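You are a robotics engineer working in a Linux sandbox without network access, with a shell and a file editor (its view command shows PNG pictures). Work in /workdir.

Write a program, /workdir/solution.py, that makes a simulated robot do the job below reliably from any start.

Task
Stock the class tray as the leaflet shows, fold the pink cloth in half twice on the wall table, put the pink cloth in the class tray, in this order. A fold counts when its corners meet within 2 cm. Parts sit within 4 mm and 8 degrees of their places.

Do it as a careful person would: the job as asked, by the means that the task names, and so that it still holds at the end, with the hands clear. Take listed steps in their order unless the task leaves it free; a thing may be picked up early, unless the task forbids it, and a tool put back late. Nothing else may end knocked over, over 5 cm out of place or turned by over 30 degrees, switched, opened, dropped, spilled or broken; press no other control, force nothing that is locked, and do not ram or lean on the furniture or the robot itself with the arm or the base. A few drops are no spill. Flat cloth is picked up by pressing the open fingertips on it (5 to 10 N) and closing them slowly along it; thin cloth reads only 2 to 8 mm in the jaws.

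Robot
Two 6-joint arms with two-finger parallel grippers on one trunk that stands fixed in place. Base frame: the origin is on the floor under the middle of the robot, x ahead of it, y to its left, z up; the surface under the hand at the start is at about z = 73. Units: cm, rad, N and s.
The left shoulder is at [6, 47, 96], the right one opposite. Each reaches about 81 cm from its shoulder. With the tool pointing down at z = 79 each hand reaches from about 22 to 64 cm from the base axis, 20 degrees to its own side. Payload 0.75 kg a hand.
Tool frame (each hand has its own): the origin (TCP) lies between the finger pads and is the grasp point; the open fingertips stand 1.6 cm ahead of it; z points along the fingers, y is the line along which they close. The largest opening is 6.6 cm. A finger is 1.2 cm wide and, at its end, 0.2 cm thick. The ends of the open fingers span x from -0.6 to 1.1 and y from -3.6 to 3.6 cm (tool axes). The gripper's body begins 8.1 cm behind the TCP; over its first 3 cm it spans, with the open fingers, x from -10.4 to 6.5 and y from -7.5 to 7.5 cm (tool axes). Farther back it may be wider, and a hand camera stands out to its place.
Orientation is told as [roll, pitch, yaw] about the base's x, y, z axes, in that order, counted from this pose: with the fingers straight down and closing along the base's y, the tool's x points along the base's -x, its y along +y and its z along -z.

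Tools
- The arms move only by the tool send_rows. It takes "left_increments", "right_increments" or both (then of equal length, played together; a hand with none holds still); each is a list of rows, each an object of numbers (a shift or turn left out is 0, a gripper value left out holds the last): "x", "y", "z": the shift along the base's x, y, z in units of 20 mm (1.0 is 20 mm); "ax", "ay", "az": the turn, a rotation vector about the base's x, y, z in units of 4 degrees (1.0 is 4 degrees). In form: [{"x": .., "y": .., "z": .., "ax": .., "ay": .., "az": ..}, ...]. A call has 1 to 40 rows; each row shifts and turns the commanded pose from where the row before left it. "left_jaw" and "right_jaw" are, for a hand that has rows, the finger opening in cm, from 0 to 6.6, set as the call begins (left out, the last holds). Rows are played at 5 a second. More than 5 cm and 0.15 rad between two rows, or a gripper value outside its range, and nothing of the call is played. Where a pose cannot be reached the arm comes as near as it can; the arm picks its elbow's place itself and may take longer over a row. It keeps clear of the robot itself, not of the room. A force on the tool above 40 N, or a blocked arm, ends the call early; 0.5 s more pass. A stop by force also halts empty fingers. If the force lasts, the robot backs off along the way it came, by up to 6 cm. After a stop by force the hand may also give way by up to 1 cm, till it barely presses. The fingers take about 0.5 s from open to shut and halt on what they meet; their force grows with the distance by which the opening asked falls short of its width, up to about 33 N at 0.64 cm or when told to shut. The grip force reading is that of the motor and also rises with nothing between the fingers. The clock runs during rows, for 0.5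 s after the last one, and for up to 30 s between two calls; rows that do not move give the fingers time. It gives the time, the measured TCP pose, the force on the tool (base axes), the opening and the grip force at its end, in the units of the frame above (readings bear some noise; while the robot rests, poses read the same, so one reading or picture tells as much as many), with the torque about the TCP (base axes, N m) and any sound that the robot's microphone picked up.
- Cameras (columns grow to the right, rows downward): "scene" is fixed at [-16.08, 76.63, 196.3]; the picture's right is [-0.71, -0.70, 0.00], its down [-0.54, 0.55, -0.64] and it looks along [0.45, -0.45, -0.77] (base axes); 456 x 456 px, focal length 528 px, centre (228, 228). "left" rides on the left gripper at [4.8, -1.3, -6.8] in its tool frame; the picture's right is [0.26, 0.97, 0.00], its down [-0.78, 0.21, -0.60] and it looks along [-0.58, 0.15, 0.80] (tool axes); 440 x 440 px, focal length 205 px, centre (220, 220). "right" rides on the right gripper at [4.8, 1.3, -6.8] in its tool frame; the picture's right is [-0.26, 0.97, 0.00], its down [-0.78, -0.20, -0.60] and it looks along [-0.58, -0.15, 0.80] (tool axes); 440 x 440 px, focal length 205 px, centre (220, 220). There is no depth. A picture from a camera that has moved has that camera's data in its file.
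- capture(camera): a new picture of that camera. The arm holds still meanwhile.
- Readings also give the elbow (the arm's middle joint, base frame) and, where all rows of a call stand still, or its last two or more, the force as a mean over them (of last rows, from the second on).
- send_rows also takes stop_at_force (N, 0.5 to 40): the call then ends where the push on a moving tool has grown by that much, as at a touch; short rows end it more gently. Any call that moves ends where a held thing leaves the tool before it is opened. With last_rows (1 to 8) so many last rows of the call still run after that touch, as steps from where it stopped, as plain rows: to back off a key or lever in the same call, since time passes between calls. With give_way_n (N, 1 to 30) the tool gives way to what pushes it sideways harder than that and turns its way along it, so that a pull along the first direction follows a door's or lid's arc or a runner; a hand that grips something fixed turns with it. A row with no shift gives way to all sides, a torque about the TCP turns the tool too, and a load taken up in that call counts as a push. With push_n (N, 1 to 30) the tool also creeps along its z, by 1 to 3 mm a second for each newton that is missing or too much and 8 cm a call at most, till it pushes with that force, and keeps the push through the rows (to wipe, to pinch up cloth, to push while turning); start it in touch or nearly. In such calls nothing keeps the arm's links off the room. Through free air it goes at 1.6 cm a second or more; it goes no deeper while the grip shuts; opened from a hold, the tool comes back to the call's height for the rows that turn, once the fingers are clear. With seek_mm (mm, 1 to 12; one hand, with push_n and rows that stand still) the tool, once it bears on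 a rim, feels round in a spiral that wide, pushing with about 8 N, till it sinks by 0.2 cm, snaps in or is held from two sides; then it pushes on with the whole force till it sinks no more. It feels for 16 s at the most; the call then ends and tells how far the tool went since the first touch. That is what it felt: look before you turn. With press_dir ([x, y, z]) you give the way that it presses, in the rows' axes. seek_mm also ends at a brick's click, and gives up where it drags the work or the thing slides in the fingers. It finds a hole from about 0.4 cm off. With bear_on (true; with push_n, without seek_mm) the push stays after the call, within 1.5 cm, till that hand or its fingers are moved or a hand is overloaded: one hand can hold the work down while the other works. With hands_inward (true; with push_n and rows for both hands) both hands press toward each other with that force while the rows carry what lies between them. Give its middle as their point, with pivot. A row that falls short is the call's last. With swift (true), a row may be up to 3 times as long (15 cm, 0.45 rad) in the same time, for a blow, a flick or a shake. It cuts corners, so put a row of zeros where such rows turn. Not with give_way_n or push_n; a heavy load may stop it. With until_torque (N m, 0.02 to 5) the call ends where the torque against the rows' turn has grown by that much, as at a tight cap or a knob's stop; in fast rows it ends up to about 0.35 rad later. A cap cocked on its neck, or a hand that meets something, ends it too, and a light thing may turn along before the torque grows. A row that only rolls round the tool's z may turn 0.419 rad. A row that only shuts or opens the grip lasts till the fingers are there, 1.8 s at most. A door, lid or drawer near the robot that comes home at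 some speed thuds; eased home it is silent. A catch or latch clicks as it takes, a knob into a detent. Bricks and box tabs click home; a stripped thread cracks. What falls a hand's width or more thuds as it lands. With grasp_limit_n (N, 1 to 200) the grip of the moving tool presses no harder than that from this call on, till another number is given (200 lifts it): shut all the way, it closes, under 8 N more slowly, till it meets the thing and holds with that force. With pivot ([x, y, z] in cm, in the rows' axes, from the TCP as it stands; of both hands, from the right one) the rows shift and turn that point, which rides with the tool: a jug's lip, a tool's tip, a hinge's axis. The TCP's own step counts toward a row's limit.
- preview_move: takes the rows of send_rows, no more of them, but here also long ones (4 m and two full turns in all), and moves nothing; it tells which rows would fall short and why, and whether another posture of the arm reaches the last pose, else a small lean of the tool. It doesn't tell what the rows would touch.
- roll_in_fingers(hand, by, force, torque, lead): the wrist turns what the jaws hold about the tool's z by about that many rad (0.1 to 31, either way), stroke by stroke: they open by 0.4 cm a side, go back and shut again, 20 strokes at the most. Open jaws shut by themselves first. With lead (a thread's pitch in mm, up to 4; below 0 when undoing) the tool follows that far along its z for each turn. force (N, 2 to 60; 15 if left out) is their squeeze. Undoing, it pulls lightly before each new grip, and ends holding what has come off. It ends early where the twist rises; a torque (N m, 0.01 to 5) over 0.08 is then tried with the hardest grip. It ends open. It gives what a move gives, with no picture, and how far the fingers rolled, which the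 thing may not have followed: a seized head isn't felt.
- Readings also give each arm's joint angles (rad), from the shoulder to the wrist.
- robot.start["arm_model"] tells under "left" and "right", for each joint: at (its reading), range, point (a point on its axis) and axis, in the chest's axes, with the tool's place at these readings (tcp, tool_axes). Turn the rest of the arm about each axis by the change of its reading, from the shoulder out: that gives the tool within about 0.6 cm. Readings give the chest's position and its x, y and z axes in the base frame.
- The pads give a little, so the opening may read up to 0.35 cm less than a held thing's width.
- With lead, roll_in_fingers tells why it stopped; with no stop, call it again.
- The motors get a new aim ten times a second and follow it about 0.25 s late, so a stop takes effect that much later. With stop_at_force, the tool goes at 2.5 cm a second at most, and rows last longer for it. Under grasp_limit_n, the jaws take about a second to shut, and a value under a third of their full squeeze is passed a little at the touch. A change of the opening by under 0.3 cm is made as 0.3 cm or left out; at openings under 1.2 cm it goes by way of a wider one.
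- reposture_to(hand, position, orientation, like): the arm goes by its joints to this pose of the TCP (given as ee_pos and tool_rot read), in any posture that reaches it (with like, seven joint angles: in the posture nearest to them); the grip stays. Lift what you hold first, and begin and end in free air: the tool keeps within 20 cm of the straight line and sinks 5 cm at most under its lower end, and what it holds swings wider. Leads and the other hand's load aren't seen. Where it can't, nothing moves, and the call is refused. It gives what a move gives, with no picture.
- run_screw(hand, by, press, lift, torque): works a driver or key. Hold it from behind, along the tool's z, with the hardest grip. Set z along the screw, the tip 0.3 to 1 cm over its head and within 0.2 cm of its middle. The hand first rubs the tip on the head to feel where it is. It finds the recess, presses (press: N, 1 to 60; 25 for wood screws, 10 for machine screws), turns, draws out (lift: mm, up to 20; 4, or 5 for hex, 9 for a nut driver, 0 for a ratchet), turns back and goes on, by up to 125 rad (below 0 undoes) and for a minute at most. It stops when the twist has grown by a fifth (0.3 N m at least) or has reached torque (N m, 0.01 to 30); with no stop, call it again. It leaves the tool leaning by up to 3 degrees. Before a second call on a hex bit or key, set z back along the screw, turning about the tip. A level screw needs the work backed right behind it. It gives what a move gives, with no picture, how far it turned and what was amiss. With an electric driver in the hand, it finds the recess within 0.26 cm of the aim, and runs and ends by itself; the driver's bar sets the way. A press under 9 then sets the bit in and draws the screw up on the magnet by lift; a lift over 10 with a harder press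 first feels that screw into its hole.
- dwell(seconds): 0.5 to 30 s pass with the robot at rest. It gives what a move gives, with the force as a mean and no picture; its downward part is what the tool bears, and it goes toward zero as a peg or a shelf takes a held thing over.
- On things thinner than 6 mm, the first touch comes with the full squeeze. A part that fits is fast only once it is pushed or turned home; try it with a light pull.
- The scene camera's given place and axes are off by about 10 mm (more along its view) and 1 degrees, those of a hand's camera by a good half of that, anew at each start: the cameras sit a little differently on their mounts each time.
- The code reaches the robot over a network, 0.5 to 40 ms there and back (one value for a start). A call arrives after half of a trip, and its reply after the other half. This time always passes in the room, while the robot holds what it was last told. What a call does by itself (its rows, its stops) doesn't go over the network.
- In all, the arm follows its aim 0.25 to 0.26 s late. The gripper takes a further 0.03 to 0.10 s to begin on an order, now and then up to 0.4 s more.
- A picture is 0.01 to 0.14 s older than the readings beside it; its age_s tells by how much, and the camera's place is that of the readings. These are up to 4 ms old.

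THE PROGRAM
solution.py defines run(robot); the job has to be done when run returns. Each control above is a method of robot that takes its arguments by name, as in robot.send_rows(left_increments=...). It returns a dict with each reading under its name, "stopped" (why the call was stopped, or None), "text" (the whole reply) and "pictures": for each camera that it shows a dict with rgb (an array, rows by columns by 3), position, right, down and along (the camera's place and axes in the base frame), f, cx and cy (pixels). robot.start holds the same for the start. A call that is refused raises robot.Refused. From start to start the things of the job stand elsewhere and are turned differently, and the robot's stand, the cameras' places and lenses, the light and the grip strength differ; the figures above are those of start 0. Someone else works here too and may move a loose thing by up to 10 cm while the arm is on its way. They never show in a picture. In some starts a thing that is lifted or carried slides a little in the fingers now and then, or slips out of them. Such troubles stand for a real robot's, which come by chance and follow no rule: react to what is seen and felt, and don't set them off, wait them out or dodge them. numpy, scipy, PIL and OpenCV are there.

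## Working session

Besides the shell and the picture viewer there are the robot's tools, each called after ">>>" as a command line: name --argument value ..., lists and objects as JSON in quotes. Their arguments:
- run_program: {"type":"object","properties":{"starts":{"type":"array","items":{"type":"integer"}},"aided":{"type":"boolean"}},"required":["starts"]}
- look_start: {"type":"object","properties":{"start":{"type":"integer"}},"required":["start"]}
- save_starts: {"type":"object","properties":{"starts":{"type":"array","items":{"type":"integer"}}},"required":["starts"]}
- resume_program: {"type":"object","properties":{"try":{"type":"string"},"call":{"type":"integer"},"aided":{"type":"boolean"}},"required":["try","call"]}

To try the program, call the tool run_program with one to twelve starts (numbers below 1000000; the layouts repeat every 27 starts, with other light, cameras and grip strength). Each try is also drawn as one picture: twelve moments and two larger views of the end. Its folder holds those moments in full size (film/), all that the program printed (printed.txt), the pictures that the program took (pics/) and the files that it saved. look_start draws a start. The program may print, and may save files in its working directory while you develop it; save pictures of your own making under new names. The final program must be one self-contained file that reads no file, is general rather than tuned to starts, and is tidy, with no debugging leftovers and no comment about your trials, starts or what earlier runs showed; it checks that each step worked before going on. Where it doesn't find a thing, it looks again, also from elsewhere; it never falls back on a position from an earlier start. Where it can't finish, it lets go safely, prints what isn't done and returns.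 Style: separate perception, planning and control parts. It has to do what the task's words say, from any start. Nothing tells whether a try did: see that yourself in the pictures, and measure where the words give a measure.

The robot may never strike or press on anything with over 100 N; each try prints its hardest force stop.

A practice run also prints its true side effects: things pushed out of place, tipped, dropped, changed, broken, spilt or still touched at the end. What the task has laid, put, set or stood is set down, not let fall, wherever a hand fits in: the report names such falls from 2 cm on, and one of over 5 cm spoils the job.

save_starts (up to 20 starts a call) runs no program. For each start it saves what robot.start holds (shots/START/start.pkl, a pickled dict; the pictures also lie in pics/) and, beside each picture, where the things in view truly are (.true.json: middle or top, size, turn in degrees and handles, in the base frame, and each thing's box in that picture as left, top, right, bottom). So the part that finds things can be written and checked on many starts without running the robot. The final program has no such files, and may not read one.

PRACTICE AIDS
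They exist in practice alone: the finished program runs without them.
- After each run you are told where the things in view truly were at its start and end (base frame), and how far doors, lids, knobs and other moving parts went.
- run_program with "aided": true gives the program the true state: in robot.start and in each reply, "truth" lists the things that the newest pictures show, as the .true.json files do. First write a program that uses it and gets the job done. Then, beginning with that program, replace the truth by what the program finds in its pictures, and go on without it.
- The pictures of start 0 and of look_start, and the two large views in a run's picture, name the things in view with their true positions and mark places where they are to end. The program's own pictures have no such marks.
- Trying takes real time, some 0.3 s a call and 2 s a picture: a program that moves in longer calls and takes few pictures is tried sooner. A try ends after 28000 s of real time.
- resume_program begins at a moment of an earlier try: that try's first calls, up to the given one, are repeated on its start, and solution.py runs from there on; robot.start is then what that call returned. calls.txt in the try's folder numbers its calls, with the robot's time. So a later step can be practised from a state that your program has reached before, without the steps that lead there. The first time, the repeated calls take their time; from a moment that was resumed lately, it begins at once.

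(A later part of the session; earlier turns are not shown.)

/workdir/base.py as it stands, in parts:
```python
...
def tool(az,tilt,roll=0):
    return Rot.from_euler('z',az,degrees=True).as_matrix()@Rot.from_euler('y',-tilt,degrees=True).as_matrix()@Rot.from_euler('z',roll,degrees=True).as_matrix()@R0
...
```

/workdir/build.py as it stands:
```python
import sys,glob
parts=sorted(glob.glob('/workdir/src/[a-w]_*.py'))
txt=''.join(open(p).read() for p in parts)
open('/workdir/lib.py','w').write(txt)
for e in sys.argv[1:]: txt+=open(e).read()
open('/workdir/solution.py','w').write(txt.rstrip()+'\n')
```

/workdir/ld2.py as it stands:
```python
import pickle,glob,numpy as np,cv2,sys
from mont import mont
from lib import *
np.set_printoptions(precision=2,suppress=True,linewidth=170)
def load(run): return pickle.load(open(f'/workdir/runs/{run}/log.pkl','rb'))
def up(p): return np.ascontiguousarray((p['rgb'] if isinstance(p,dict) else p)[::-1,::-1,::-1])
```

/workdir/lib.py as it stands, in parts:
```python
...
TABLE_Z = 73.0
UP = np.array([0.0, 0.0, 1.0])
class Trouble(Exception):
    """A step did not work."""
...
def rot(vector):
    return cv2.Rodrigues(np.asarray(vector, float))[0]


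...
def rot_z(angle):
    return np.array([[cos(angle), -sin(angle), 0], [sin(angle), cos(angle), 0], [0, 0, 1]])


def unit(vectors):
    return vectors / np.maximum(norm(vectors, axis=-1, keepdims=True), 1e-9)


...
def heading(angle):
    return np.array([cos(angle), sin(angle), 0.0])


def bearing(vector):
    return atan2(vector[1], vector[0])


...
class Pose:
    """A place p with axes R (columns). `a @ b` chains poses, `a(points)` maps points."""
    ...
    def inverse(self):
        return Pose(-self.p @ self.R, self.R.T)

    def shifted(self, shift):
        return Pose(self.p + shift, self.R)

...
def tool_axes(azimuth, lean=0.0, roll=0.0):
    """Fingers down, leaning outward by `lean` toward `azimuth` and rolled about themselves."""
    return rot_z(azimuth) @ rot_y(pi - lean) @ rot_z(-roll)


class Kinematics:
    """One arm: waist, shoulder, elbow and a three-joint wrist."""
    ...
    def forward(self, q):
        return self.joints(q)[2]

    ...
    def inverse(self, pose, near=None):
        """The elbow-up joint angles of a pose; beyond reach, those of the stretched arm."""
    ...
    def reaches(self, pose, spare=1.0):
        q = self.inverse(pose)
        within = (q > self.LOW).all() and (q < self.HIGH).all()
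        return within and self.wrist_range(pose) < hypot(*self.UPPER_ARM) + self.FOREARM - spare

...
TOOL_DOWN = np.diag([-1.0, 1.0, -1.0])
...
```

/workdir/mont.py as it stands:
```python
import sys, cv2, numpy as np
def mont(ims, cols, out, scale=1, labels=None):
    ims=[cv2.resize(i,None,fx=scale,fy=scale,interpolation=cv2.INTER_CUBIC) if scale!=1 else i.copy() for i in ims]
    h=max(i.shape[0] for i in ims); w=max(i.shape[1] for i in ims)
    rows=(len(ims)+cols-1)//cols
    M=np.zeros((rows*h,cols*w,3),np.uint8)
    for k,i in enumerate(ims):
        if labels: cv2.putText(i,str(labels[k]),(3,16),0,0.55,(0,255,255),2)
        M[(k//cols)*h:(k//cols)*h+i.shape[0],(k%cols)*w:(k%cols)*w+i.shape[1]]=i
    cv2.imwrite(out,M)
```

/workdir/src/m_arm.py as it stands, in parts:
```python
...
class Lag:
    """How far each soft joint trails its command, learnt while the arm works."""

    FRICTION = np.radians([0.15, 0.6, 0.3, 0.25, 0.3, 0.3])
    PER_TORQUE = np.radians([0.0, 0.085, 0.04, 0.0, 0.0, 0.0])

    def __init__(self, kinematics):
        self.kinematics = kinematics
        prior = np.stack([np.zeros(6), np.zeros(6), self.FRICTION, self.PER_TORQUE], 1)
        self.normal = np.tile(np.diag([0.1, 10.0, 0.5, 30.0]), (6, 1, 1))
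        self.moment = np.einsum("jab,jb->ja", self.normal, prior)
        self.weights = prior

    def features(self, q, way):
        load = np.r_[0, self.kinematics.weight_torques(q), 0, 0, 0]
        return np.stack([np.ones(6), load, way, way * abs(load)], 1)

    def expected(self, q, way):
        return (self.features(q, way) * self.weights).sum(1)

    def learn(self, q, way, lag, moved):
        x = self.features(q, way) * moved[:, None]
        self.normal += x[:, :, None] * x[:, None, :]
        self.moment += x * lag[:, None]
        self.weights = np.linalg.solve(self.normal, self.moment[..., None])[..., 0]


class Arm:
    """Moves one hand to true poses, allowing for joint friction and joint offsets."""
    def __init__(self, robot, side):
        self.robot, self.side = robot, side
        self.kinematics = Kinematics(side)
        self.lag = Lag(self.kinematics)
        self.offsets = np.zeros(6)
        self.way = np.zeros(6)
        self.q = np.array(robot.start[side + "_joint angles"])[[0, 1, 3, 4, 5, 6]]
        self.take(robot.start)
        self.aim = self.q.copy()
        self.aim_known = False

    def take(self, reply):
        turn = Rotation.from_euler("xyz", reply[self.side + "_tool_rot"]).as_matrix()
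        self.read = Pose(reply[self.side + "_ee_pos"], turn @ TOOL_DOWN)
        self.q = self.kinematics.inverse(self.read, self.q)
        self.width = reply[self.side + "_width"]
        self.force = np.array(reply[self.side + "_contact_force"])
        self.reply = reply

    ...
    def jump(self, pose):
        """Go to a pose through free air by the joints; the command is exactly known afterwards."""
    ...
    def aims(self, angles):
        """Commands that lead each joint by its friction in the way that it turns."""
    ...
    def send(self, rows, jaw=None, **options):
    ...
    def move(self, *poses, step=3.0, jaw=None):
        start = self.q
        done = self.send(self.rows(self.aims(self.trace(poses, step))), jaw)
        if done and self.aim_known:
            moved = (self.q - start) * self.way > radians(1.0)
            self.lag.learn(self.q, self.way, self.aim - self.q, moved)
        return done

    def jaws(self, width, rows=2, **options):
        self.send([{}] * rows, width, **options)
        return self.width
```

View /workdir/v/a.png

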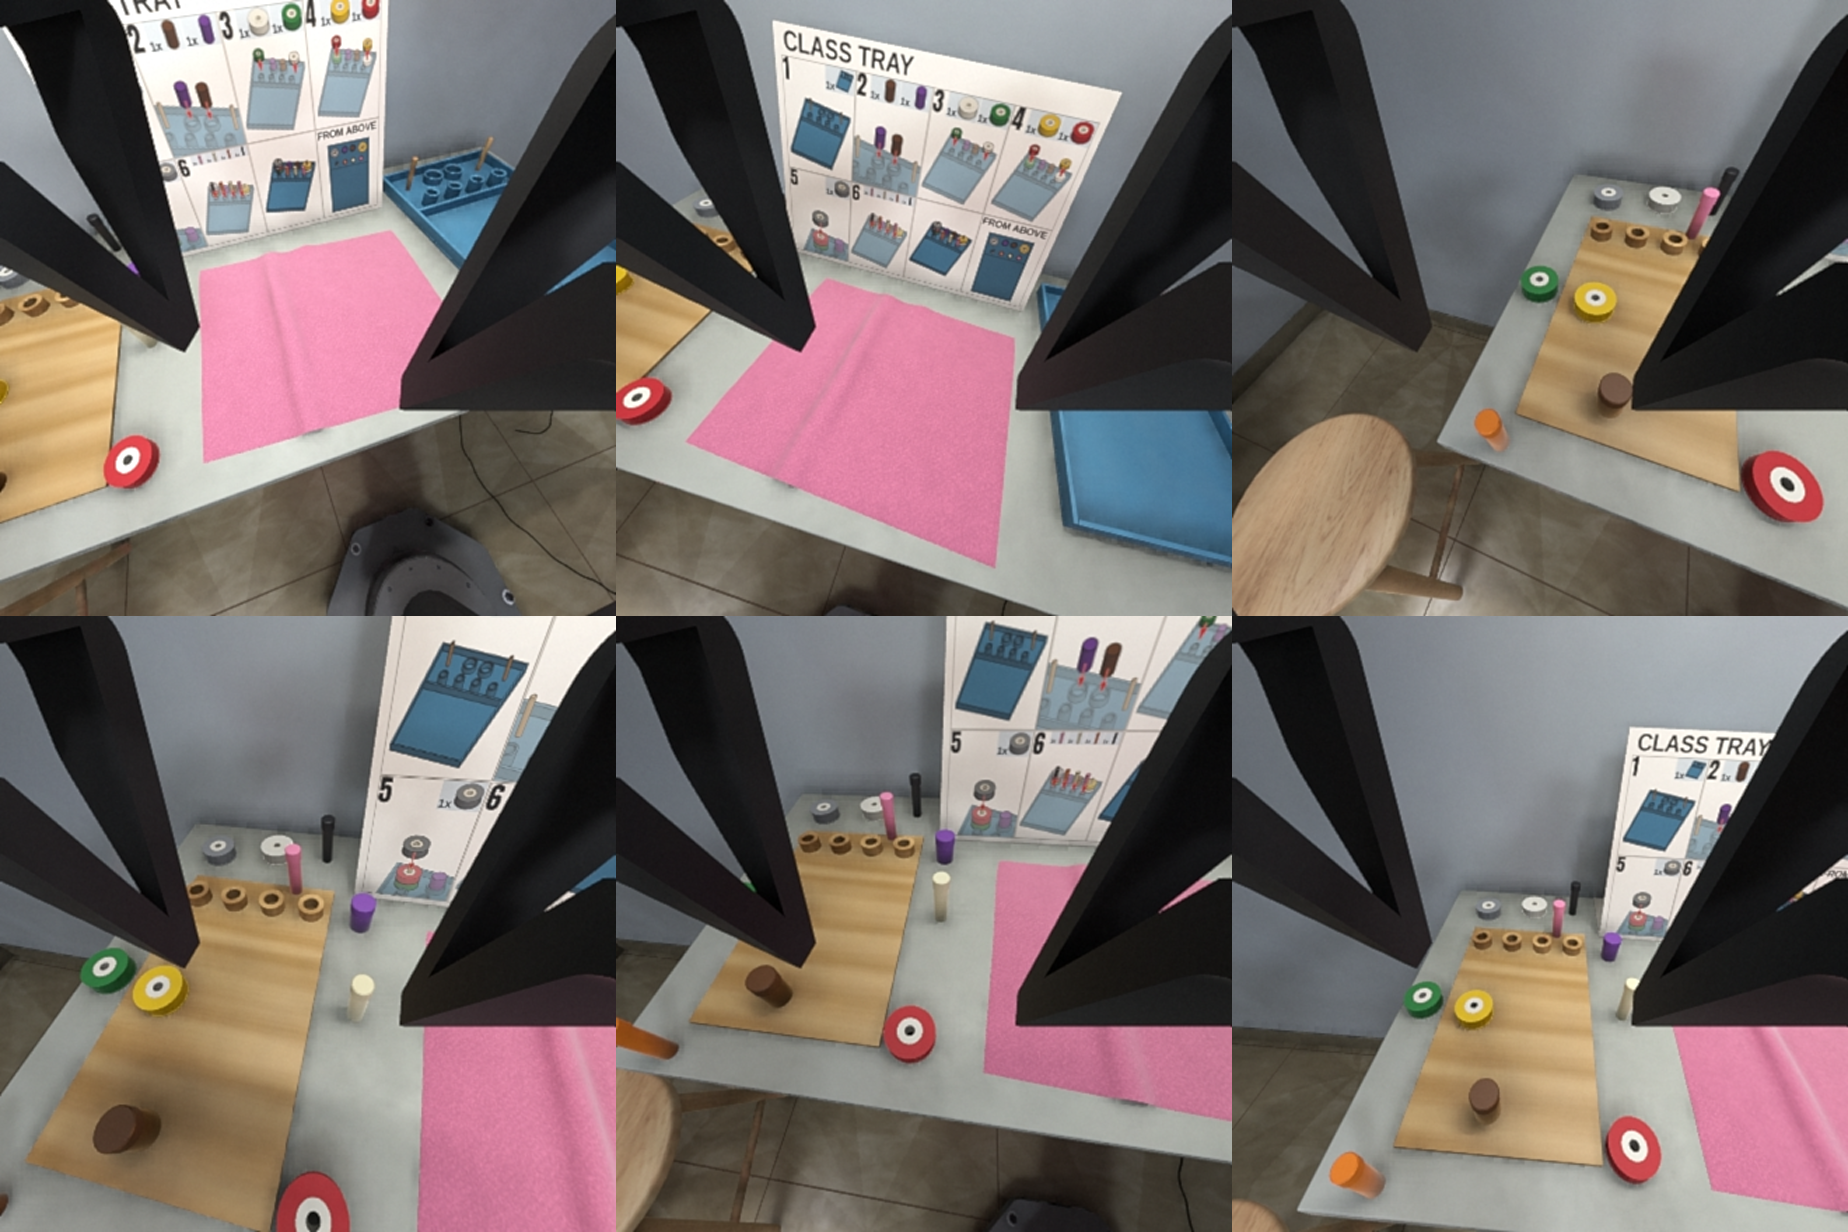

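```bash
cd /workdir && cat > src/b_view.py <<'E'
# ======================================================================================
# Perception: pictures, edges and the hand cameras
# ======================================================================================

class View:
    """A picture with the camera's pose (axes: right, down, along) and the pixels that can be used."""

    def __init__(self, picture, gains=1.0):
        self.rgb = cv2.GaussianBlur(picture["rgb"].astype(np.float32), (0, 0), 0.7) * np.float32(gains)
        self.camera = Pose(picture["position"], np.c_[picture["right"], picture["down"], picture["along"]])
        self.f = picture["f"]
        self.centre = np.array([picture["cx"], picture["cy"]]) - 0.5
        self.free = np.zeros(self.rgb.shape[:2], np.uint8)
        self.free[3:-3, 3:-3] = 1
        self.q = self.tool = None

    def project(self, points):
        local = self.camera.local(points)
        return local[..., :2] / np.maximum(local[..., 2:], 0.05) * self.f + self.centre

    def rays(self, pixels):
        flat = (np.asarray(pixels, float) - self.centre) / self.f
        return np.concatenate([flat, np.ones_like(flat[..., :1])], -1) @ self.camera.R.T

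    def on_level(self, pixels, z):
        rays = self.rays(pixels)
        return self.camera.p + rays * ((z - self.camera.p[2]) / np.minimum(rays[..., 2:], -0.02))

    def sample(self, pixels, image=None, method=cv2.INTER_LINEAR):
        image = self.rgb if image is None else image
        grid = np.clip(pixels, -9, 999).astype(np.float32)
        if grid.size == 0:
            return np.zeros(grid.shape[:-1] + image.shape[2:], image.dtype)
        values = cv2.remap(image, grid.reshape(-1, grid.shape[-2], 2), None, method, borderMode=cv2.BORDER_REPLICATE)
        return values.reshape(grid.shape[:-1] + image.shape[2:])

    def sees(self, pixels):
        return self.sample(pixels, self.free, cv2.INTER_NEAREST) > 0

    def normals(self, points, tangents, toward):
        """Pixels of edge points and the edges' normals in the picture, on the side of `toward`."""
        pixels = self.project(points)
        along = unit(self.project(points + 0.01 * tangents) - pixels)
        normals = np.c_[-along[:, 1], along[:, 0]]
        side = ((self.project(points + 0.01 * toward) - pixels) * normals).sum(1, keepdims=True)
        return pixels, np.where(side < 0, -normals, normals)

    def profiles(self, pixels, normals, reach, image=None):
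        """The picture along each normal, at half-pixel steps from -reach - 1 to reach + 1."""
        steps = np.arange(-reach - 1, reach + 1.01, 0.5)
        line = pixels[:, None] + normals[:, None] * steps[:, None]
        beside = (normals[:, ::-1] * [-1, 1])[:, None]
        return sum(self.sample(line + k * beside, image) for k in (-1, 0, 1)) / 3

    def slopes(self, points, normals):
        """How many pixels each point moves along its normal for each cm that it shifts."""
        local = self.camera.local(points)
        depth = np.maximum(local[:, 2:], 0.5)
        inward = -(normals * local[:, :2]).sum(1, keepdims=True) / depth
        return np.c_[normals, inward] * self.f / depth @ self.camera.R.T


def rises(profiles):
    return profiles[:, 2:] - profiles[:, :-2]


def peaks(scores, spread=None):
    """Offset (pixels) and height of the peak in each row of scores; `spread` favours near ones."""
    steps = (np.arange(scores.shape[1]) - (scores.shape[1] - 1) / 2) / 2
    weighted = scores if spread is None else scores * np.exp(-0.5 * (steps / spread) ** 2)
    best = np.argmax(weighted[:, 1:-1], 1) + 1
    before, at, after = (scores[np.arange(len(best)), best + k] for k in (-1, 0, 1))
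    between = np.clip(0.5 * (before - after) / np.minimum(before - 2 * at + after, -1e-6), -1, 1)
    return steps[best] + 0.5 * between, at


def robust_step(slopes, misses, weights, scale, stiffness, pull):
    """The parameter step that explains the misses, with outliers damped and a spring toward `pull`."""
    step, spring = np.zeros(slopes.shape[1]), np.diag(np.square(stiffness))
    for width in (4 * scale, 2 * scale, scale, scale):
        w = weights / (1 + ((misses - slopes @ step) / width) ** 2)
        step = np.linalg.solve(slopes.T @ (slopes * w[:, None]) + spring, slopes.T @ (w * misses) + spring @ pull)
    return step


def chroma(rgb):
    """Log ratios of red and of blue to green; they change little with the light's strength."""
    logs = np.log(rgb + np.float32(6))
    return logs[..., 0] - logs[..., 1], logs[..., 2] - logs[..., 1]


class HandCamera:
    """Knows where one hand's camera truly sits, from the sight of its own fingers."""

    FAR_EDGE, NEAR_EDGE = np.array([-0.352, 0.094, -1.0]), np.array([0.21, 0.413, -1.0])

    def __init__(self, kinematics):
        self.kinematics = kinematics
        self.told = self.mount = None
        self.gains = np.ones(3)

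    @staticmethod
    def tip_corners(side, width):
        return (np.array([-0.192, side * (width / 2 + 0.01), 1.615]),
                np.array([0.775, side * (width / 2 + 0.01), 1.605]),
                np.array([0.775, side * (width / 2 + 0.236), 1.605]))

    def finger_edges(self, width):
        edges = []
        for side in (1, -1):
            far, inner, outer = self.tip_corners(side, width)
            far_edge, near_edge = self.FAR_EDGE * [1, side, 1], self.NEAR_EDGE * [1, side, 1]
            edges += [(far + t * far_edge, far_edge, [-1, 0, 0]) for t in np.linspace(0.3, 4.5, 12)]
            edges += [(outer + t * near_edge, near_edge, [1, 0, 0]) for t in np.linspace(0.3, 2.0, 8)]
            edges += [(far + t * (inner - far), inner - far, [0, 0, 1]) for t in np.linspace(0.25, 0.75, 4)]
        return [np.array(column, float) for column in zip(*edges)]

    def find_mount(self, pictures, tools, width):
        """Fit the mount to the outline of the open fingers in pictures taken at the read tool poses."""
        views = [View(picture) for picture in pictures]
        mounts = [tool.inverse() @ view.camera for tool, view in zip(tools, views)]
        self.told = Pose(np.mean([m.p for m in mounts], 0), Rotation.from_matrix([m.R for m in mounts]).mean().as_matrix())
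        view = views[0]
        brightness = np.median([v.rgb.mean(2) for v in views], 0).astype(np.float32)
        points, tangents, outward = self.finger_edges(width)
        error = np.zeros(6)
        for reach in (30, 30, 20, 12, 7, 4, 2, 2):
            view.camera = Pose(self.told.p + error[:3], rot(error[3:]) @ self.told.R)
            pixels, normals = view.normals(points, tangents, outward)
            misses, strength = peaks(rises(view.profiles(pixels, normals, reach, brightness)))
            slopes = -view.slopes(points, normals)
            slopes = np.c_[slopes, np.cross(points - view.camera.p, slopes)]
            weights = np.clip((strength - 5) / 15, 0, 1) * view.sees(pixels)
            error += robust_step(slopes, misses, weights, max(0.3, reach / 3), [0.5] * 3 + [60] * 3, -error)
        self.mount = Pose(self.told.p + error[:3], rot(error[3:]) @ self.told.R)
        return np.median(abs(misses)) < 0.6

    def view(self, picture, q, offsets, width):
        view = View(picture, self.gains)
        view.q = self.kinematics.inverse(view.camera @ self.told.inverse(), q)
        self.place(view, offsets)
        hidden = np.zeros_like(view.free)
        for side in (1, -1):
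            far, inner, outer = self.tip_corners(side, width)
            flip = np.array([1, side, 1])
            bulge = outer + flip * np.array([[0.9, 1.8, -4.2], [1.3, 3.6, -4.6], [1.2, 5.5, -5.5], [-1.5, 5.5, -8.0]])
            outline = np.vstack([far, inner, outer, far + 9.5 * flip * self.FAR_EDGE, inner + [1.0, 0, -5.0], bulge])
            cv2.fillConvexPoly(hidden, cv2.convexHull(view.project(view.tool(outline)).astype(np.int32)), 1)
        dark = cv2.morphologyEx((view.rgb.max(2) < 85).astype(np.uint8), cv2.MORPH_OPEN, np.ones((3, 3)))
        view.free &= 1 - cv2.dilate(hidden, np.ones((7, 7), np.uint8))
        return view

    def place(self, view, offsets):
        view.tool = self.kinematics.forward(view.q + offsets)
        view.camera = view.tool @ self.mount


E
cat > src/c_cloth.py <<'E'
# ======================================================================================
# Perception: the cloth, and the arms' joint offsets from its edges
# ======================================================================================

CLOTH_Z = TABLE_Z + 0.12


def cloth_mask(view, least=1500):
    red, blue = chroma(view.rgb)
    pink = (red > 0.28) & (red < 1.15) & (blue > 0.02) & (blue < red * 0.85) & (view.rgb[..., 0] > 55)
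    mask = cv2.morphologyEx(pink.astype(np.uint8), cv2.MORPH_OPEN, np.ones((3, 3)))
    _, labels, stats, _ = cv2.connectedComponentsWithStats(mask)
    return (mask & (stats[:, cv2.CC_STAT_AREA] >= least)[labels]).astype(np.uint8)


def cloth_outline(view):
    """Pixels on the cloth's outline, with the outward normals."""
    pixels, normals = [np.zeros((0, 2))], [np.zeros((0, 2))]
    for contour in cv2.findContours(cloth_mask(view), cv2.RETR_EXTERNAL, cv2.CHAIN_APPROX_NONE)[0]:
        line = contour[:, 0].astype(float)
        along = unit(np.roll(line, -5, 0) - np.roll(line, 5, 0))
        pixels.append(line[::4])
        normals.append((along[:, ::-1] * [-1, 1])[::4])
    pixels, normals = np.vstack(pixels), np.vstack(normals)
    seen = view.sees(pixels) & view.sees(pixels + 4 * normals)
    pixels, normals = pixels[seen], normals[seen]
    if not len(pixels):
        return pixels, normals
    profiles = view.profiles(pixels, normals, 3)
    offsets, strength = peaks(rises(profiles[..., 1] - profiles[..., 0]))
    clean = (strength > 5) & (profiles[:, -1].mean(1) > 0.4 * profiles[:, 0].mean(1))
    return (pixels + normals * offsets[:, None])[clean], normals[clean]


def table_gains(views):
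    """Colour gains that make the table top round the cloth neutral."""
    colours = []
    for view in views:
        pixels, normals = cloth_outline(view)
        colours.append(view.sample(pixels + 5 * normals))
    colours = np.vstack(colours)
    return 1 / np.median(colours / colours.mean(1, keepdims=True), 0)


def find_offsets(camera, views):
    """The joint offsets that make the open cloth's four edges agree in all views, and its corners."""
    outlines = [cloth_outline(view) for view in views]
    points = [view.on_level(pixels, CLOTH_Z) for view, (pixels, _) in zip(views, outlines)]
    tangents = [unit(view.on_level(pixels + normals[:, ::-1] * [-1, 1], CLOTH_Z) - p)
                for view, (pixels, normals), p in zip(views, outlines, points)]
    facing = np.concatenate([np.arctan2(t[:, 0], -t[:, 1]) for t in tangents])
    if len(facing) < 200:
        raise Trouble("the cloth is not in sight")
    yaw = np.angle(np.exp(4j * facing).sum()) / 4
    sides = np.round((facing - yaw) / (pi / 2)).astype(int) % 4
    usable = np.cos(4 * (facing - yaw)) > 0.3
    if min(np.bincount(sides[usable], minlength=4)) < 10:
        raise Trouble("an edge of the cloth is not in sight")
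    points = np.vstack(points)
    middle = np.median(points, 0)
    ranges = np.concatenate([norm(v.on_level(o[0], CLOTH_Z) - v.camera.p, axis=1) for v, o in zip(views, outlines)])
    angles = yaw + np.arange(4) * pi / 2
    spans = [np.median((points[usable & (sides == k)] - middle) @ heading(angles[k])) for k in range(4)]

    def misses(x):
        for view in views:
            camera.place(view, x[:6])
        flat = np.vstack([view.on_level(pixels, CLOTH_Z) for view, (pixels, _) in zip(views, outlines)]) - middle
        across = flat[:, 0] * np.cos(x[6:10])[sides] + flat[:, 1] * np.sin(x[6:10])[sides] - x[10:][sides]
        return (across * views[0].f / ranges)[usable]

    x = np.r_[np.zeros(6), angles, spans]
    stiffness = np.r_[200, 60, 60, 60, 60, 20, np.full(4, 1.0), np.full(4, 0.01)]
    start = x.copy()
    for scale in (12, 6, 3, 1.5, 0.8, 0.8):
        now = misses(x)
        slopes = np.stack([(misses(x + 1e-4 * e) - now) / 1e-4 for e in np.eye(14)], 1)
        x += robust_step(slopes, -now, np.ones(len(now)), scale, stiffness, start - x)
    spread = np.median(abs(misses(x)))
    lines = np.c_[np.cos(x[6:10]), np.sin(x[6:10])]
    corners = [np.r_[np.linalg.solve(lines[[k - 1, k]], x[10:][[k - 1, k]]), 0] + middle for k in range(4)]
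    return x[:6], np.array(corners), spread


E
python build.py && cat >> ld2.py <<'E'
def readpose(st,h): return Pose(st[h+'_ee_pos'],Rotation.from_euler('xyz',st[h+'_tool_rot']).as_matrix()@TOOL_DOWN)
def q6(st,h): return np.array(st[h+'_joint angles'])[[0,1,3,4,5,6]]
def truth(T,name): return [t for t in T if t['name']==name]
def calib(C,h):
    cam=HandCamera(Kinematics(h)); P=[p for p in C if p['cam']==h and p['tag']=='cloth']
    ok=cam.find_mount(P,[readpose(p['state'],h) for p in P],P[0]['state'][h+'_width'])
    mk=lambda p,off=np.zeros(6):cam.view(p,q6(p['state'],h),off,p['state'][h+'_width'])
    cam.gains=table_gains([mk(p) for p in P])
    V=[mk(p) for p in P]
    off,cor,sp=find_offsets(cam,V)
    return cam,off,cor,sp,ok,V,lambda p:mk(p,off)
def show(v,scale=1):
    im=np.clip(v.rgb[...,::-1],0,255).astype(np.uint8).copy()
    if scale!=1: im=cv2.resize(im,None,fx=scale,fy=scale,interpolation=cv2.INTER_CUBIC)
    return im
def dots(im,uv,col=(0,255,0),scale=1,r=1):
    for u in uv:
        if abs(u).max()<1000: cv2.circle(im,tuple(np.round(((u+.5)*scale-.5)*8).astype(int).tolist()),int(r*8),col,-1,cv2.LINE_AA,3)
def flip(im): return np.ascontiguousarray(im[::-1,::-1])
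E
cat > t0.py <<'E'
from ld2 import *
import time
ims=[]
for r in(0,1,2,4):
    C=load(f'006_start{r}')['caps']
    tc=np.array(truth(C[1]['truth'],'pink cloth')[0]['corners'])
    for h in('left','right'):
        t=time.time();cam,off,cor,sp,ok,V,mk=calib(C,h)
        d=cor[np.argmin(norm(cor[None]-tc[:,None],axis=2),1)]-tc
        print(r,h,ok,cam.mount.p-cam.told.p,cam.gains,np.degrees(off),round(sp,2),d[:,:2].ravel(),round(time.time()-t,2))
        v=V[1];im=show(v);im[v.free==0]//=2;im[v.free==0,0]+=90;dots(im,cloth_outline(v)[0]);ims.append(flip(im))
mont(ims,4,'v/a.png')
E
OMP_NUM_THREADS=1 python t0.py
```

```text
0 left True [0.17 0.23 0.96] [0.97 0.98 1.05] [ 0.   -0.15  0.06  1.52  0.55  3.94] 0.22 [-0.6  -0.27 -0.49 -0.75 -0.22 -0.4  -0.36 -0.36] 0.18
0 right True [-0.32 -0.11 -0.31] [0.94 0.99 1.09] [ 0.    0.21 -0.48  0.6   0.8   0.7 ] 0.17 [-0.13  0.06 -0.04 -0.1  -0.26  0.06 -0.31 -0.31] 0.18
1 left True [ 0.27  0.5  -0.11] [0.97 0.99 1.04] [-0.   -0.24  0.4  -1.91  0.29  0.47] 0.28 [ 0.44  0.36  0.34  0.52 -0.01  1.02 -0.01  0.53] 0.17
1 right True [-0.42 -0.38  0.45] [0.89 1.02 1.13] [-0.    0.07  0.11 -1.22  0.05 -5.03] 0.36 [-0.01 -0.54 -0.28 -1.04  0.05 -0.97  0.42 -0.52] 0.17
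2 left True [-0.76 -0.24  0.3 ] [0.99 0.98 1.03] [-0.   -0.13 -0.01 -2.19  1.14 -0.  ] 0.29 [ 0.61  0.58  0.26  1.24 -0.01  0.7   0.46  0.51] 0.17
2 right True [0.09 0.16 0.1 ] [0.99 0.98 1.03] [ 0.    0.46 -0.65 -0.73 -1.92  1.86] 0.25 [ 0.76 -0.61  1.2  -0.26  1.11 -0.05  0.93 -0.03] 0.16
4 left True [ 0.56 -0.25 -0.21] [0.98 0.98 1.04] [-0.   -0.04 -0.05  2.49  1.29 -2.11] 0.18 [-1.33 -0.57 -1.3  -1.29 -0.59 -1.05 -0.72 -0.6 ] 0.17
4 right True [-0.2   0.02 -0.3 ] [0.93 0.98 1.11] [ 0.    0.32 -0.59 -0.44  1.13  1.44] 0.14 [-0.1  -0.09 -0.21 -0.43  0.05 -0.19  0.   -0.11] 0.16
```

View /workdir/v/a.png

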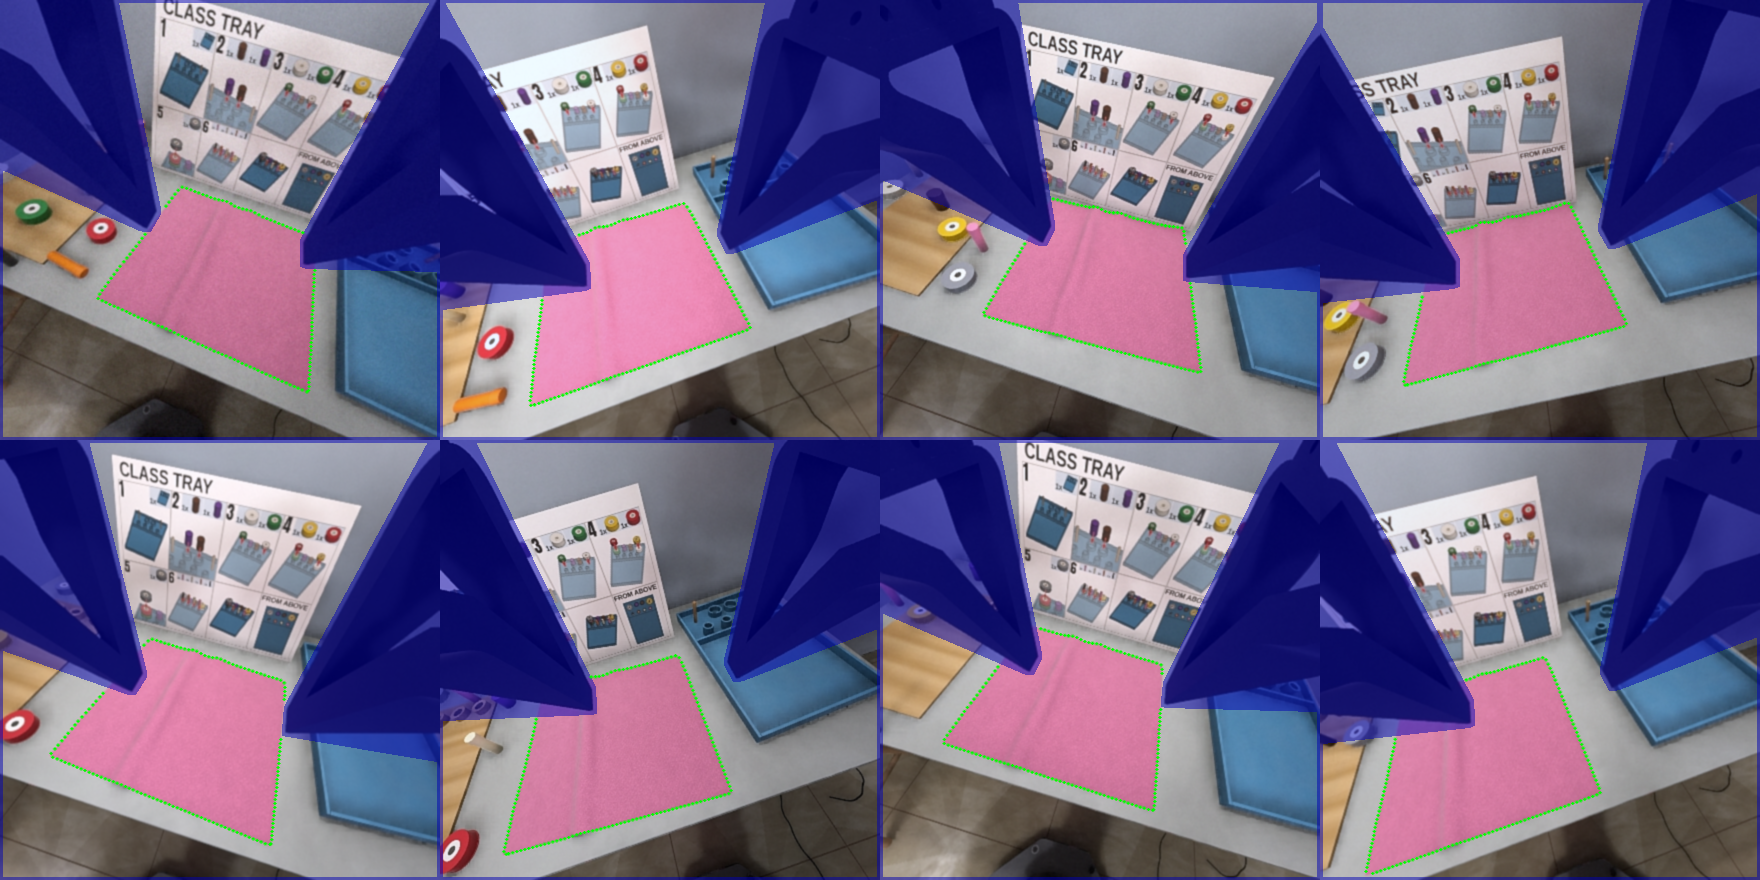

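```bash
cd /workdir && python - <<'E'
import re
s=open('src/b_view.py').read()
s=s.replace("        dark = cv2.morphologyEx((view.rgb.max(2) < 85).astype(np.uint8), cv2.MORPH_OPEN, np.ones((3, 3)))\n","")
open('src/b_view.py','w').write(s)
s=open('src/c_cloth.py').read()
s+='''def waist_offsets(shoulders, corners):
    """The turn of each arm about its waist that makes both see the cloth in the same place."""
    swing = [np.cross(UP, c - shoulder)[:, :2].ravel() for shoulder, c in zip(shoulders, corners)]
    apart = (corners[1] - corners[0])[:, :2].ravel()
    return np.linalg.lstsq(np.c_[swing[0], -swing[1]], apart, rcond=None)[0]


'''
open('src/c_cloth.py','w').write(s)
s=open('src/m_arm.py').read()
s=s.replace("        self.lag = Lag(self.kinematics)\n","        self.camera = HandCamera(self.kinematics)\n        self.lag = Lag(self.kinematics)\n")
s=s.replace("""        prior = np.stack([np.zeros(6), np.zeros(6), self.FRICTION, self.PER_TORQUE], 1)""","""        prior = np.stack([np.zeros(6), self.SAG, self.FRICTION, self.PER_TORQUE], 1)""")
s=s.replace("""    PER_TORQUE = np.radians([0.0, 0.085, 0.04, 0.0, 0.0, 0.0])
""","""    PER_TORQUE = np.radians([0.0, 0.06, 0.04, 0.0, 0.0, 0.0])
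    SAG = np.radians([0.0, -0.13, -0.12, 0.0, 0.0, 0.0])
""")
s+='''    def picture(self):
        return self.robot.capture(camera=self.side)["pictures"][self.side]

    def look(self):
        return self.camera.view(self.picture(), self.q, self.offsets, self.width)


def move_together(arms, paths, **options):
    """Move both hands along paths with equally many close poses."""
    rows = []
    for arm, path in zip(arms, paths):
        angles = [arm.q]
        for pose in path:
            angles.append(arm.angles(pose, angles[-1]))
        rows.append(arm.rows(arm.aims(angles[1:])))
    count = max(map(len, rows))
    rows = [r + [{}] * (count - len(r)) for r in rows]
    for first in range(0, count, 40):
        reply = arms[0].robot.send_rows(**{arm.side + "_increments": r[first:first + 40] for arm, r in zip(arms, rows)},
                                        **options)
        for arm in arms:
            arm.take(reply)
            arm.aim_known &= not reply["stopped"]
        if reply["stopped"]:
            return False
    return True


'''
s=s.replace("        return self.width\n\n\n    def picture","        return self.width\n\n    def picture")
open('src/m_arm.py','w').write(s)
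E
cat > exp/common.py <<'E'
import pickle,os,time
np.set_printoptions(precision=2,suppress=True,linewidth=170)
LOG=[];OUT=open('out.txt','w')
def say(*a): print(*a,file=OUT,flush=True)
class Rec:
    def __init__(s,robot): s.r=robot; s.start=robot.start; s.Refused=robot.Refused; s.last=robot.start; s.truth=robot.start.get('truth'); s.tag=''; s.n=0
    def __getattr__(s,name):
        def call(**k):
            r=getattr(s.r,name)(**k); s.n+=1
            if name=='capture':
                (c,p),=r['pictures'].items(); s.truth=r.get('truth')
                LOG.append(dict(p,cam=c,tag=s.tag,n=s.n,truth=s.truth,state={k:v for k,v in s.last.items() if k not in('pictures','truth','text')}))
            else:
                s.last=r
                if r.get('stopped'): say('STOP',s.n,r['stopped'][:200])
            return r
        return call
def save(**k): pickle.dump(dict(caps=LOG,**k),open('log.pkl','wb'))
def lookpose(arm,x,y,z,daz=0,lean=0,roll=0):
    az=bearing(np.array([x,y,0])-arm.kinematics.shoulder)
    return Pose([x,y,z],tool_axes(az+radians(daz),radians(lean),radians(roll)))
def park(a): a.move(Pose([32,-45*a.kinematics.sign,98],tool_axes(0)),step=4)
def calibrate(robot):
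    L,R=Arm(robot,'left'),Arm(robot,'right');cs=[]
    for a in(L,R): a.jump(Pose([32,-45*a.kinematics.sign,100],tool_axes(0)))
    robot.tag='cloth'
    for a in(L,R):
        s=a.kinematics.sign;P=[];T=[];Q=[]
        for x,y,z,daz,lean,roll in [(32,-14,100,0,0,-20),(36,-4,102,0,10,-55),(42,2,100,0,25,-20),(45,0,96,-35,25,35),(40,-8,90,30,10,-70),(38,-12,90,0,-10,20),(28,-20,88,0,25,0)]:
            a.move(lookpose(a,x,y*s,z,daz*s,lean,roll*s)); P.append(a.picture());T.append(a.read);Q.append(a.q)
        park(a)
        a.camera.find_mount(P,T,a.width)
        a.camera.gains=table_gains([a.camera.view(p,q,a.offsets,a.width) for p,q in zip(P,Q)])
        a.offsets,c,sp=find_offsets(a.camera,[a.camera.view(p,q,a.offsets,a.width) for p,q in zip(P,Q)]);cs.append(c)
    k=min(range(4),key=lambda k:norm(np.roll(cs[1],k,0)-cs[0]));cs[1]=np.roll(cs[1],k,0)
    w=waist_offsets([L.kinematics.shoulder,R.kinematics.shoulder],cs)
    for i,a in enumerate((L,R)):
        a.offsets[0]=w[i]*a.kinematics.sign; cs[i]=a.kinematics.shoulder+(cs[i]-a.kinematics.shoulder)@rot_z(w[i]).T
    c=(cs[0]+cs[1])/2; m=c.mean(0)
    c=np.array([c[np.argmax((c-m)@[sx,sy,0])] for sx,sy in((-1,1),(-1,-1),(1,-1),(1,1))])
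    say('offs',np.degrees(L.offsets),np.degrees(R.offsets),'corners',c[:,:2].ravel(),tcloth(robot))
    return L,R,c
def tcloth(robot):
    t=[t for t in robot.truth or [] if t['name']=='pink cloth']
    return (np.array(t[0]['own_corners']).ravel(),t[0]['top_z'],t[0]['lies_open']) if t else None
def scene(robot,tag):
    robot.tag=tag; robot.capture(camera='scene'); say(tag,robot.n,tcloth(robot))
def startno(robot):
    for i in range(31):
        s=pickle.load(open(f'/workdir/shots/{i}/start.pkl','rb'))
        if norm(np.array(s['left_ee_pos'])-robot.start['left_ee_pos'])<.3 and norm(np.array(s['right_ee_pos'])-robot.start['right_ee_pos'])<.3: return i
    return -1
def reachpose(a,p,least=0):
    az=bearing(p-a.kinematics.shoulder)
    for lean in range(least,70,2):
        P=Pose(p,tool_axes(az,radians(lean)))
        if a.kinematics.reaches(P,2): return P
E
cat > exp/fold1.py <<'E'
def run(robot):
    robot=Rec(robot);no=startno(robot);say(os.getcwd(),no)
    L,R,c=calibrate(robot)
    NL,NR,FR,FL=c
    w={0:3.0,1:2.0,2:4.0,4:3.0}[no]
    paths=[]
    for a,F,N,O in((L,FL,NL,FR),(R,FR,NR,FL)):
        dx=unit(N-F);dy=unit(O-F)
        g=F+dx*2.0+dy*(w/2+0.7)
        P=reachpose(a,g+[0,0,1.5],30)
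        tip=P([0.29,0,1.6]);P=P.shifted(g-tip+[0,0,.2])
        a.move(P.shifted(-P.R[:,2]*6+UP*6),jaw=w);a.move(P.shifted(UP*2));robot.tag='hover';a.look()
        a.move(P.shifted(UP*.3),step=1);say(a.side,'err',a.pose.p-P.p,a.force)
        a.send([{}]*5,push_n=7,press_dir=[0,0,-1]);say(a.reply['text'][-400:]);say('pressed',a.pose.p-P.p,a.force)
        a.look()
        if no==4: a.send([{}]*5,0,push_n=7,press_dir=[0,0,-1])
        else: a.send([{}]*10,0,push_n=7,press_dir=[0,0,-1],grasp_limit_n=6); say('w',a.width,a.reply[a.side+'_gripper_force']); a.jaws(0,grasp_limit_n=200)
        say('shut',a.pose.p-P.p,a.force,a.width,a.reply[a.side+'_gripper_force'],a.reply['t']);a.look()
        goal=N-dx*2.0+dy*(w/2+.7)
        path=[]
        for s in np.linspace(0,1,25)[1:]:
            h=min(11*sin(pi*s)**.8+1.2*s,99) if s<1 else 1.2
            path.append(P.shifted((goal-g)*(s*.6+.4*(1-cos(pi*s))/2)+UP*h))
        paths.append(path)
    scene(robot,'pinched')
    for k in range(0,24,6):
        move_together((L,R),[p[k:k+6] for p in paths]);say(L.pose.p-paths[0][k+5].p,R.pose.p-paths[1][k+5].p,L.width,R.width);scene(robot,f'k{k}');L.look();R.look()
    for a in(L,R): a.jaws(w+1,3)
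    scene(robot,'open')
    for a in(L,R): a.move(a.pose.shifted(UP*8),step=1.5)
    for a in(L,R): park(a)
    scene(robot,'end')
    L.move(lookpose(L,36,8,96,0,0,35),jaw=6.6);L.look()
    save()
E
python build.py exp/common.py exp/fold1.py
```

```text
(no output)
```

>>> run_program --starts '[0,1,2,4]' --aided true

```text
start 0: the program ran to its end; ended at 89 s after 77 calls; force stops 0; side effects: none; picture: runs/007_start0/film.png
truly, at the start (base frame, cm): class tray middle [53.4, -29.7, 76.4], turned -93.0 degrees; ribbon spool middle [43.7, 37.9, 74.5], turned 152.0 degrees; ribbon spool middle [48.1, 51.1, 74.2], turned -62.0 degrees; ribbon spool middle [45.3, 25.8, 73.9], turned 90.0 degrees; ribbon spool middle [36.4, 48.5, 74.4], turned -161.0 degrees; ribbon spool middle [73.2, 49.2, 73.9], turned -35.0 degrees; stamen tube middle [35.3, 34.2, 76.4], turned -33.0 degrees; stamen tube middle [38.0, 26.5, 73.9], turned 175.0 degrees; stamen tube middle [51.9, 33.8, 77.0], turned -110.0 degrees; stamen tube middle [72.5, 34.0, 76.4], turned -66.0 degrees; tint pot middle [57.7, 36.3, 75.7], turned -70.0 degrees; tint pot middle [59.5, 43.9, 75.7], turned 123.0 degrees; pink cloth middle [49.1, 2.8, 73.1], its own corners [[35.4, 19.5, 73.1], [35.0, -13.7, 73.1], [62.6, -13.5, 73.1], [63.2, 18.7, 73.1]], 98% lying open; wall table top [56.0, 5.0, 73.0], turned -90.0 degrees; class tray top [47.6, -29.4, 73.5], turned -93.0 degrees
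truly, at the end (base frame, cm): class tray middle [53.4, -29.7, 76.4], turned -93.0 degrees; ribbon spool middle [43.7, 37.9, 74.5], turned 152.0 degrees; ribbon spool middle [48.1, 51.1, 74.2], turned -62.0 degrees; ribbon spool middle [45.3, 25.8, 73.9], turned 90.0 degrees; ribbon spool middle [36.4, 48.5, 74.4], turned -161.0 degrees; ribbon spool middle [73.2, 49.2, 73.9], turned -35.0 degrees; stamen tube middle [35.3, 34.2, 76.4], turned -33.0 degrees; stamen tube middle [38.0, 26.5, 73.9], turned 175.0 degrees; stamen tube middle [51.9, 33.8, 77.0], turned -110.0 degrees; stamen tube middle [72.5, 34.0, 76.4], turned -66.0 degrees; tint pot middle [57.7, 36.3, 75.7], turned -70.0 degrees; tint pot middle [59.5, 43.9, 75.7], turned 123.0 degrees; pink cloth middle [41.1, 3.1, 73.2], its own corners [[36.5, 20.4, 73.1], [35.5, -13.3, 73.1], [39.7, -12.7, 73.3], [39.4, 18.8, 73.3]], 42% lying open; wall table top [56.0, 5.0, 73.0], turned -90.0 degrees; class tray top [47.6, -29.4, 73.5], turned -93.0 degrees; leaflet middle [72.6, 7.3, 87.7], turned -88.0 degrees

start 1: the program ran to its end; ended at 88 s after 77 calls; force stops 1, the hardest at 42 N; side effects: none; picture: runs/007_start1/film.png
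truly, at the start (base frame, cm): class tray middle [58.3, -30.8, 76.4], turned -88.0 degrees; ribbon spool middle [35.8, 43.5, 74.3], turned 88.0 degrees; ribbon spool middle [53.8, 51.9, 73.9], turned 106.0 degrees; ribbon spool middle [40.4, 51.0, 74.2], turned -170.0 degrees; ribbon spool middle [48.6, 32.9, 74.5], turned -166.0 degrees; ribbon spool middle [40.9, 26.0, 73.9], turned -171.0 degrees; stamen tube middle [75.9, 39.3, 76.4], turned 57.0 degrees; stamen tube middle [56.9, 26.5, 73.9], turned 169.0 degrees; stamen tube middle [60.5, 52.0, 76.4], turned 2.0 degrees; stamen tube middle [47.2, 26.2, 76.4], turned -57.0 degrees; tint pot middle [74.5, 48.4, 75.1], turned 117.0 degrees; tint pot middle [53.3, 39.5, 75.7], turned 139.0 degrees; pink cloth middle [51.6, 3.7, 73.1], its own corners [[36.9, 19.6, 73.1], [38.5, -13.7, 73.1], [66.3, -11.8, 73.4], [64.8, 20.3, 73.1]], 100% lying open; wall table top [56.0, 5.0, 73.0], turned -90.0 degrees; class tray top [52.6, -31.0, 73.5], turned -88.0 degrees; parts board middle [52.2, 39.5, 74.1], turned -90.0 degrees
truly, at the end (base frame, cm): class tray middle [58.3, -30.8, 76.4], turned -88.0 degrees; ribbon spool middle [35.8, 43.5, 74.3], turned 88.0 degrees; ribbon spool middle [53.8, 51.9, 73.9], turned 106.0 degrees; ribbon spool middle [40.4, 51.0, 74.2], turned -170.0 degrees; ribbon spool middle [48.6, 32.9, 74.5], turned -166.0 degrees; ribbon spool middle [40.9, 26.0, 73.9], turned -171.0 degrees; stamen tube middle [75.9, 39.3, 76.4], turned 57.0 degrees; stamen tube middle [56.9, 26.5, 73.9], turned 169.0 degrees; stamen tube middle [60.5, 52.0, 76.4], turned 2.0 degrees; stamen tube middle [47.2, 26.2, 76.4], turned -57.0 degrees; tint pot middle [74.5, 48.4, 75.1], turned 117.0 degrees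; tint pot middle [53.3, 39.5, 75.7], turned 139.0 degrees; pink cloth middle [49.0, 2.1, 73.2], its own corners [[39.9, 19.9, 73.1], [39.7, -13.8, 73.1], [47.3, -13.5, 73.5], [63.6, 11.7, 73.1]], 65% lying open; wall table top [56.0, 5.0, 73.0], turned -90.0 degrees; class tray top [52.6, -31.0, 73.5], turned -88.0 degrees; leaflet middle [72.0, 7.3, 87.7], turned -90.0 degrees

start 2: the program ran to its end; ended at 93 s after 77 calls; force stops 0; side effects: none; picture: runs/007_start2/film.png
truly, at the start (base frame, cm): class tray middle [57.0, -24.6, 76.4], turned -87.0 degrees; ribbon spool middle [52.1, 56.9, 73.9], turned 166.0 degrees; ribbon spool middle [74.0, 44.2, 73.9], turned -91.0 degrees; ribbon spool middle [38.1, 32.3, 73.9], turned -172.0 degrees; ribbon spool middle [50.8, 49.8, 74.5], turned 129.0 degrees; ribbon spool middle [72.7, 52.5, 73.9], turned -101.0 degrees; stamen tube middle [74.0, 36.9, 76.4], turned 88.0 degrees; stamen tube middle [34.1, 54.3, 76.4], turned -94.0 degrees; stamen tube middle [52.4, 30.9, 76.4], turned -92.0 degrees; stamen tube middle [66.8, 39.8, 77.0], turned 174.0 degrees; tint pot middle [63.2, 31.4, 75.1], turned 22.0 degrees; tint pot middle [40.2, 46.0, 75.7], turned -87.0 degrees; pink cloth middle [48.8, 8.4, 73.1], its own corners [[35.8, 25.7, 73.1], [33.9, -7.5, 73.1], [61.6, -8.4, 73.1], [63.6, 23.6, 73.1]], 100% lying open; wall table top [56.0, 10.0, 73.0], turned -90.0 degrees; class tray top [51.2, -24.9, 73.5], turned -87.0 degrees
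truly, at the end (base frame, cm): class tray middle [57.0, -24.6, 76.4], turned -87.0 degrees; ribbon spool middle [52.1, 56.9, 73.9], turned 166.0 degrees; ribbon spool middle [74.0, 44.2, 73.9], turned -91.0 degrees; ribbon spool middle [38.1, 32.3, 73.9], turned -172.0 degrees; ribbon spool middle [50.8, 49.8, 74.5], turned 129.0 degrees; ribbon spool middle [72.7, 52.5, 73.9], turned -101.0 degrees; stamen tube middle [74.0, 36.9, 76.4], turned 88.0 degrees; stamen tube middle [34.1, 54.3, 76.4], turned -94.0 degrees; stamen tube middle [52.4, 30.9, 76.4], turned -92.0 degrees; stamen tube middle [66.8, 39.8, 77.0], turned 174.0 degrees; tint pot middle [63.2, 31.4, 75.1], turned 22.0 degrees; tint pot middle [40.2, 46.0, 75.7], turned -87.0 degrees; pink cloth middle [39.8, 8.9, 73.2], its own corners [[36.9, 25.8, 73.1], [35.6, -7.8, 73.1], [39.5, -6.6, 73.3], [40.1, 25.1, 73.4]], 42% lying open; wall table top [56.0, 10.0, 73.0], turned -90.0 degrees; leaflet middle [73.5, 11.5, 87.7], turned -90.0 degrees

start 4: the program ran to its end; ended at 92 s after 75 calls; force stops 0; side effects: none; picture: runs/007_start4/film.png
truly, at the start (base frame, cm): class tray middle [55.1, -29.8, 76.4], turned -89.0 degrees; ribbon spool middle [72.6, 33.5, 73.9], turned -86.0 degrees; ribbon spool middle [46.5, 51.0, 74.2], turned -174.0 degrees; ribbon spool middle [37.5, 48.3, 74.5], turned 25.0 degrees; ribbon spool middle [55.9, 44.5, 74.5], turned 57.0 degrees; ribbon spool middle [55.8, 30.5, 74.5], turned 140.0 degrees; stamen tube middle [56.1, 36.4, 77.0], turned -92.0 degrees; stamen tube middle [64.4, 52.2, 76.4], turned 81.0 degrees; stamen tube middle [33.4, 34.4, 76.4], turned 56.0 degrees; stamen tube middle [57.7, 52.2, 76.4], turned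 152.0 degrees; tint pot middle [73.7, 43.4, 75.1], turned -152.0 degrees; tint pot middle [72.5, 52.7, 75.1], turned -40.0 degrees; pink cloth middle [48.2, 8.0, 73.1], its own corners [[34.5, 24.7, 73.1], [34.1, -8.5, 73.1], [61.8, -8.3, 73.1], [62.3, 23.9, 73.1]], 98% lying open; wall table top [56.0, 5.0, 73.0], turned -90.0 degrees; class tray top [49.4, -29.9, 73.5], turned -89.0 degrees
truly, at the end (base frame, cm): class tray middle [55.1, -29.8, 76.4], turned -89.0 degrees; ribbon spool middle [72.6, 33.5, 73.9], turned -86.0 degrees; ribbon spool middle [46.5, 51.0, 74.2], turned -174.0 degrees; ribbon spool middle [37.5, 48.3, 74.5], turned 25.0 degrees; ribbon spool middle [55.9, 44.5, 74.5], turned 57.0 degrees; ribbon spool middle [55.8, 30.5, 74.5], turned 140.0 degrees; stamen tube middle [56.1, 36.4, 77.0], turned -92.0 degrees; stamen tube middle [64.4, 52.2, 76.4], turned 81.0 degrees; stamen tube middle [33.4, 34.4, 76.4], turned 56.0 degrees; stamen tube middle [57.7, 52.2, 76.4], turned 152.0 degrees; tint pot middle [73.7, 43.4, 75.1], turned -152.0 degrees; tint pot middle [72.5, 52.7, 75.1], turned -40.0 degrees; pink cloth middle [42.3, 12.6, 73.1], its own corners [[30.6, 23.6, 66.4], [38.0, -7.6, 73.1], [61.2, 6.5, 73.1], [37.9, 26.0, 73.6]], 71% lying open; wall table top [56.0, 5.0, 73.0], turned -90.0 degrees; class tray top [49.4, -29.9, 73.5], turned -89.0 degrees; leaflet middle [72.5, 6.7, 87.7], turned -91.0 degrees
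```

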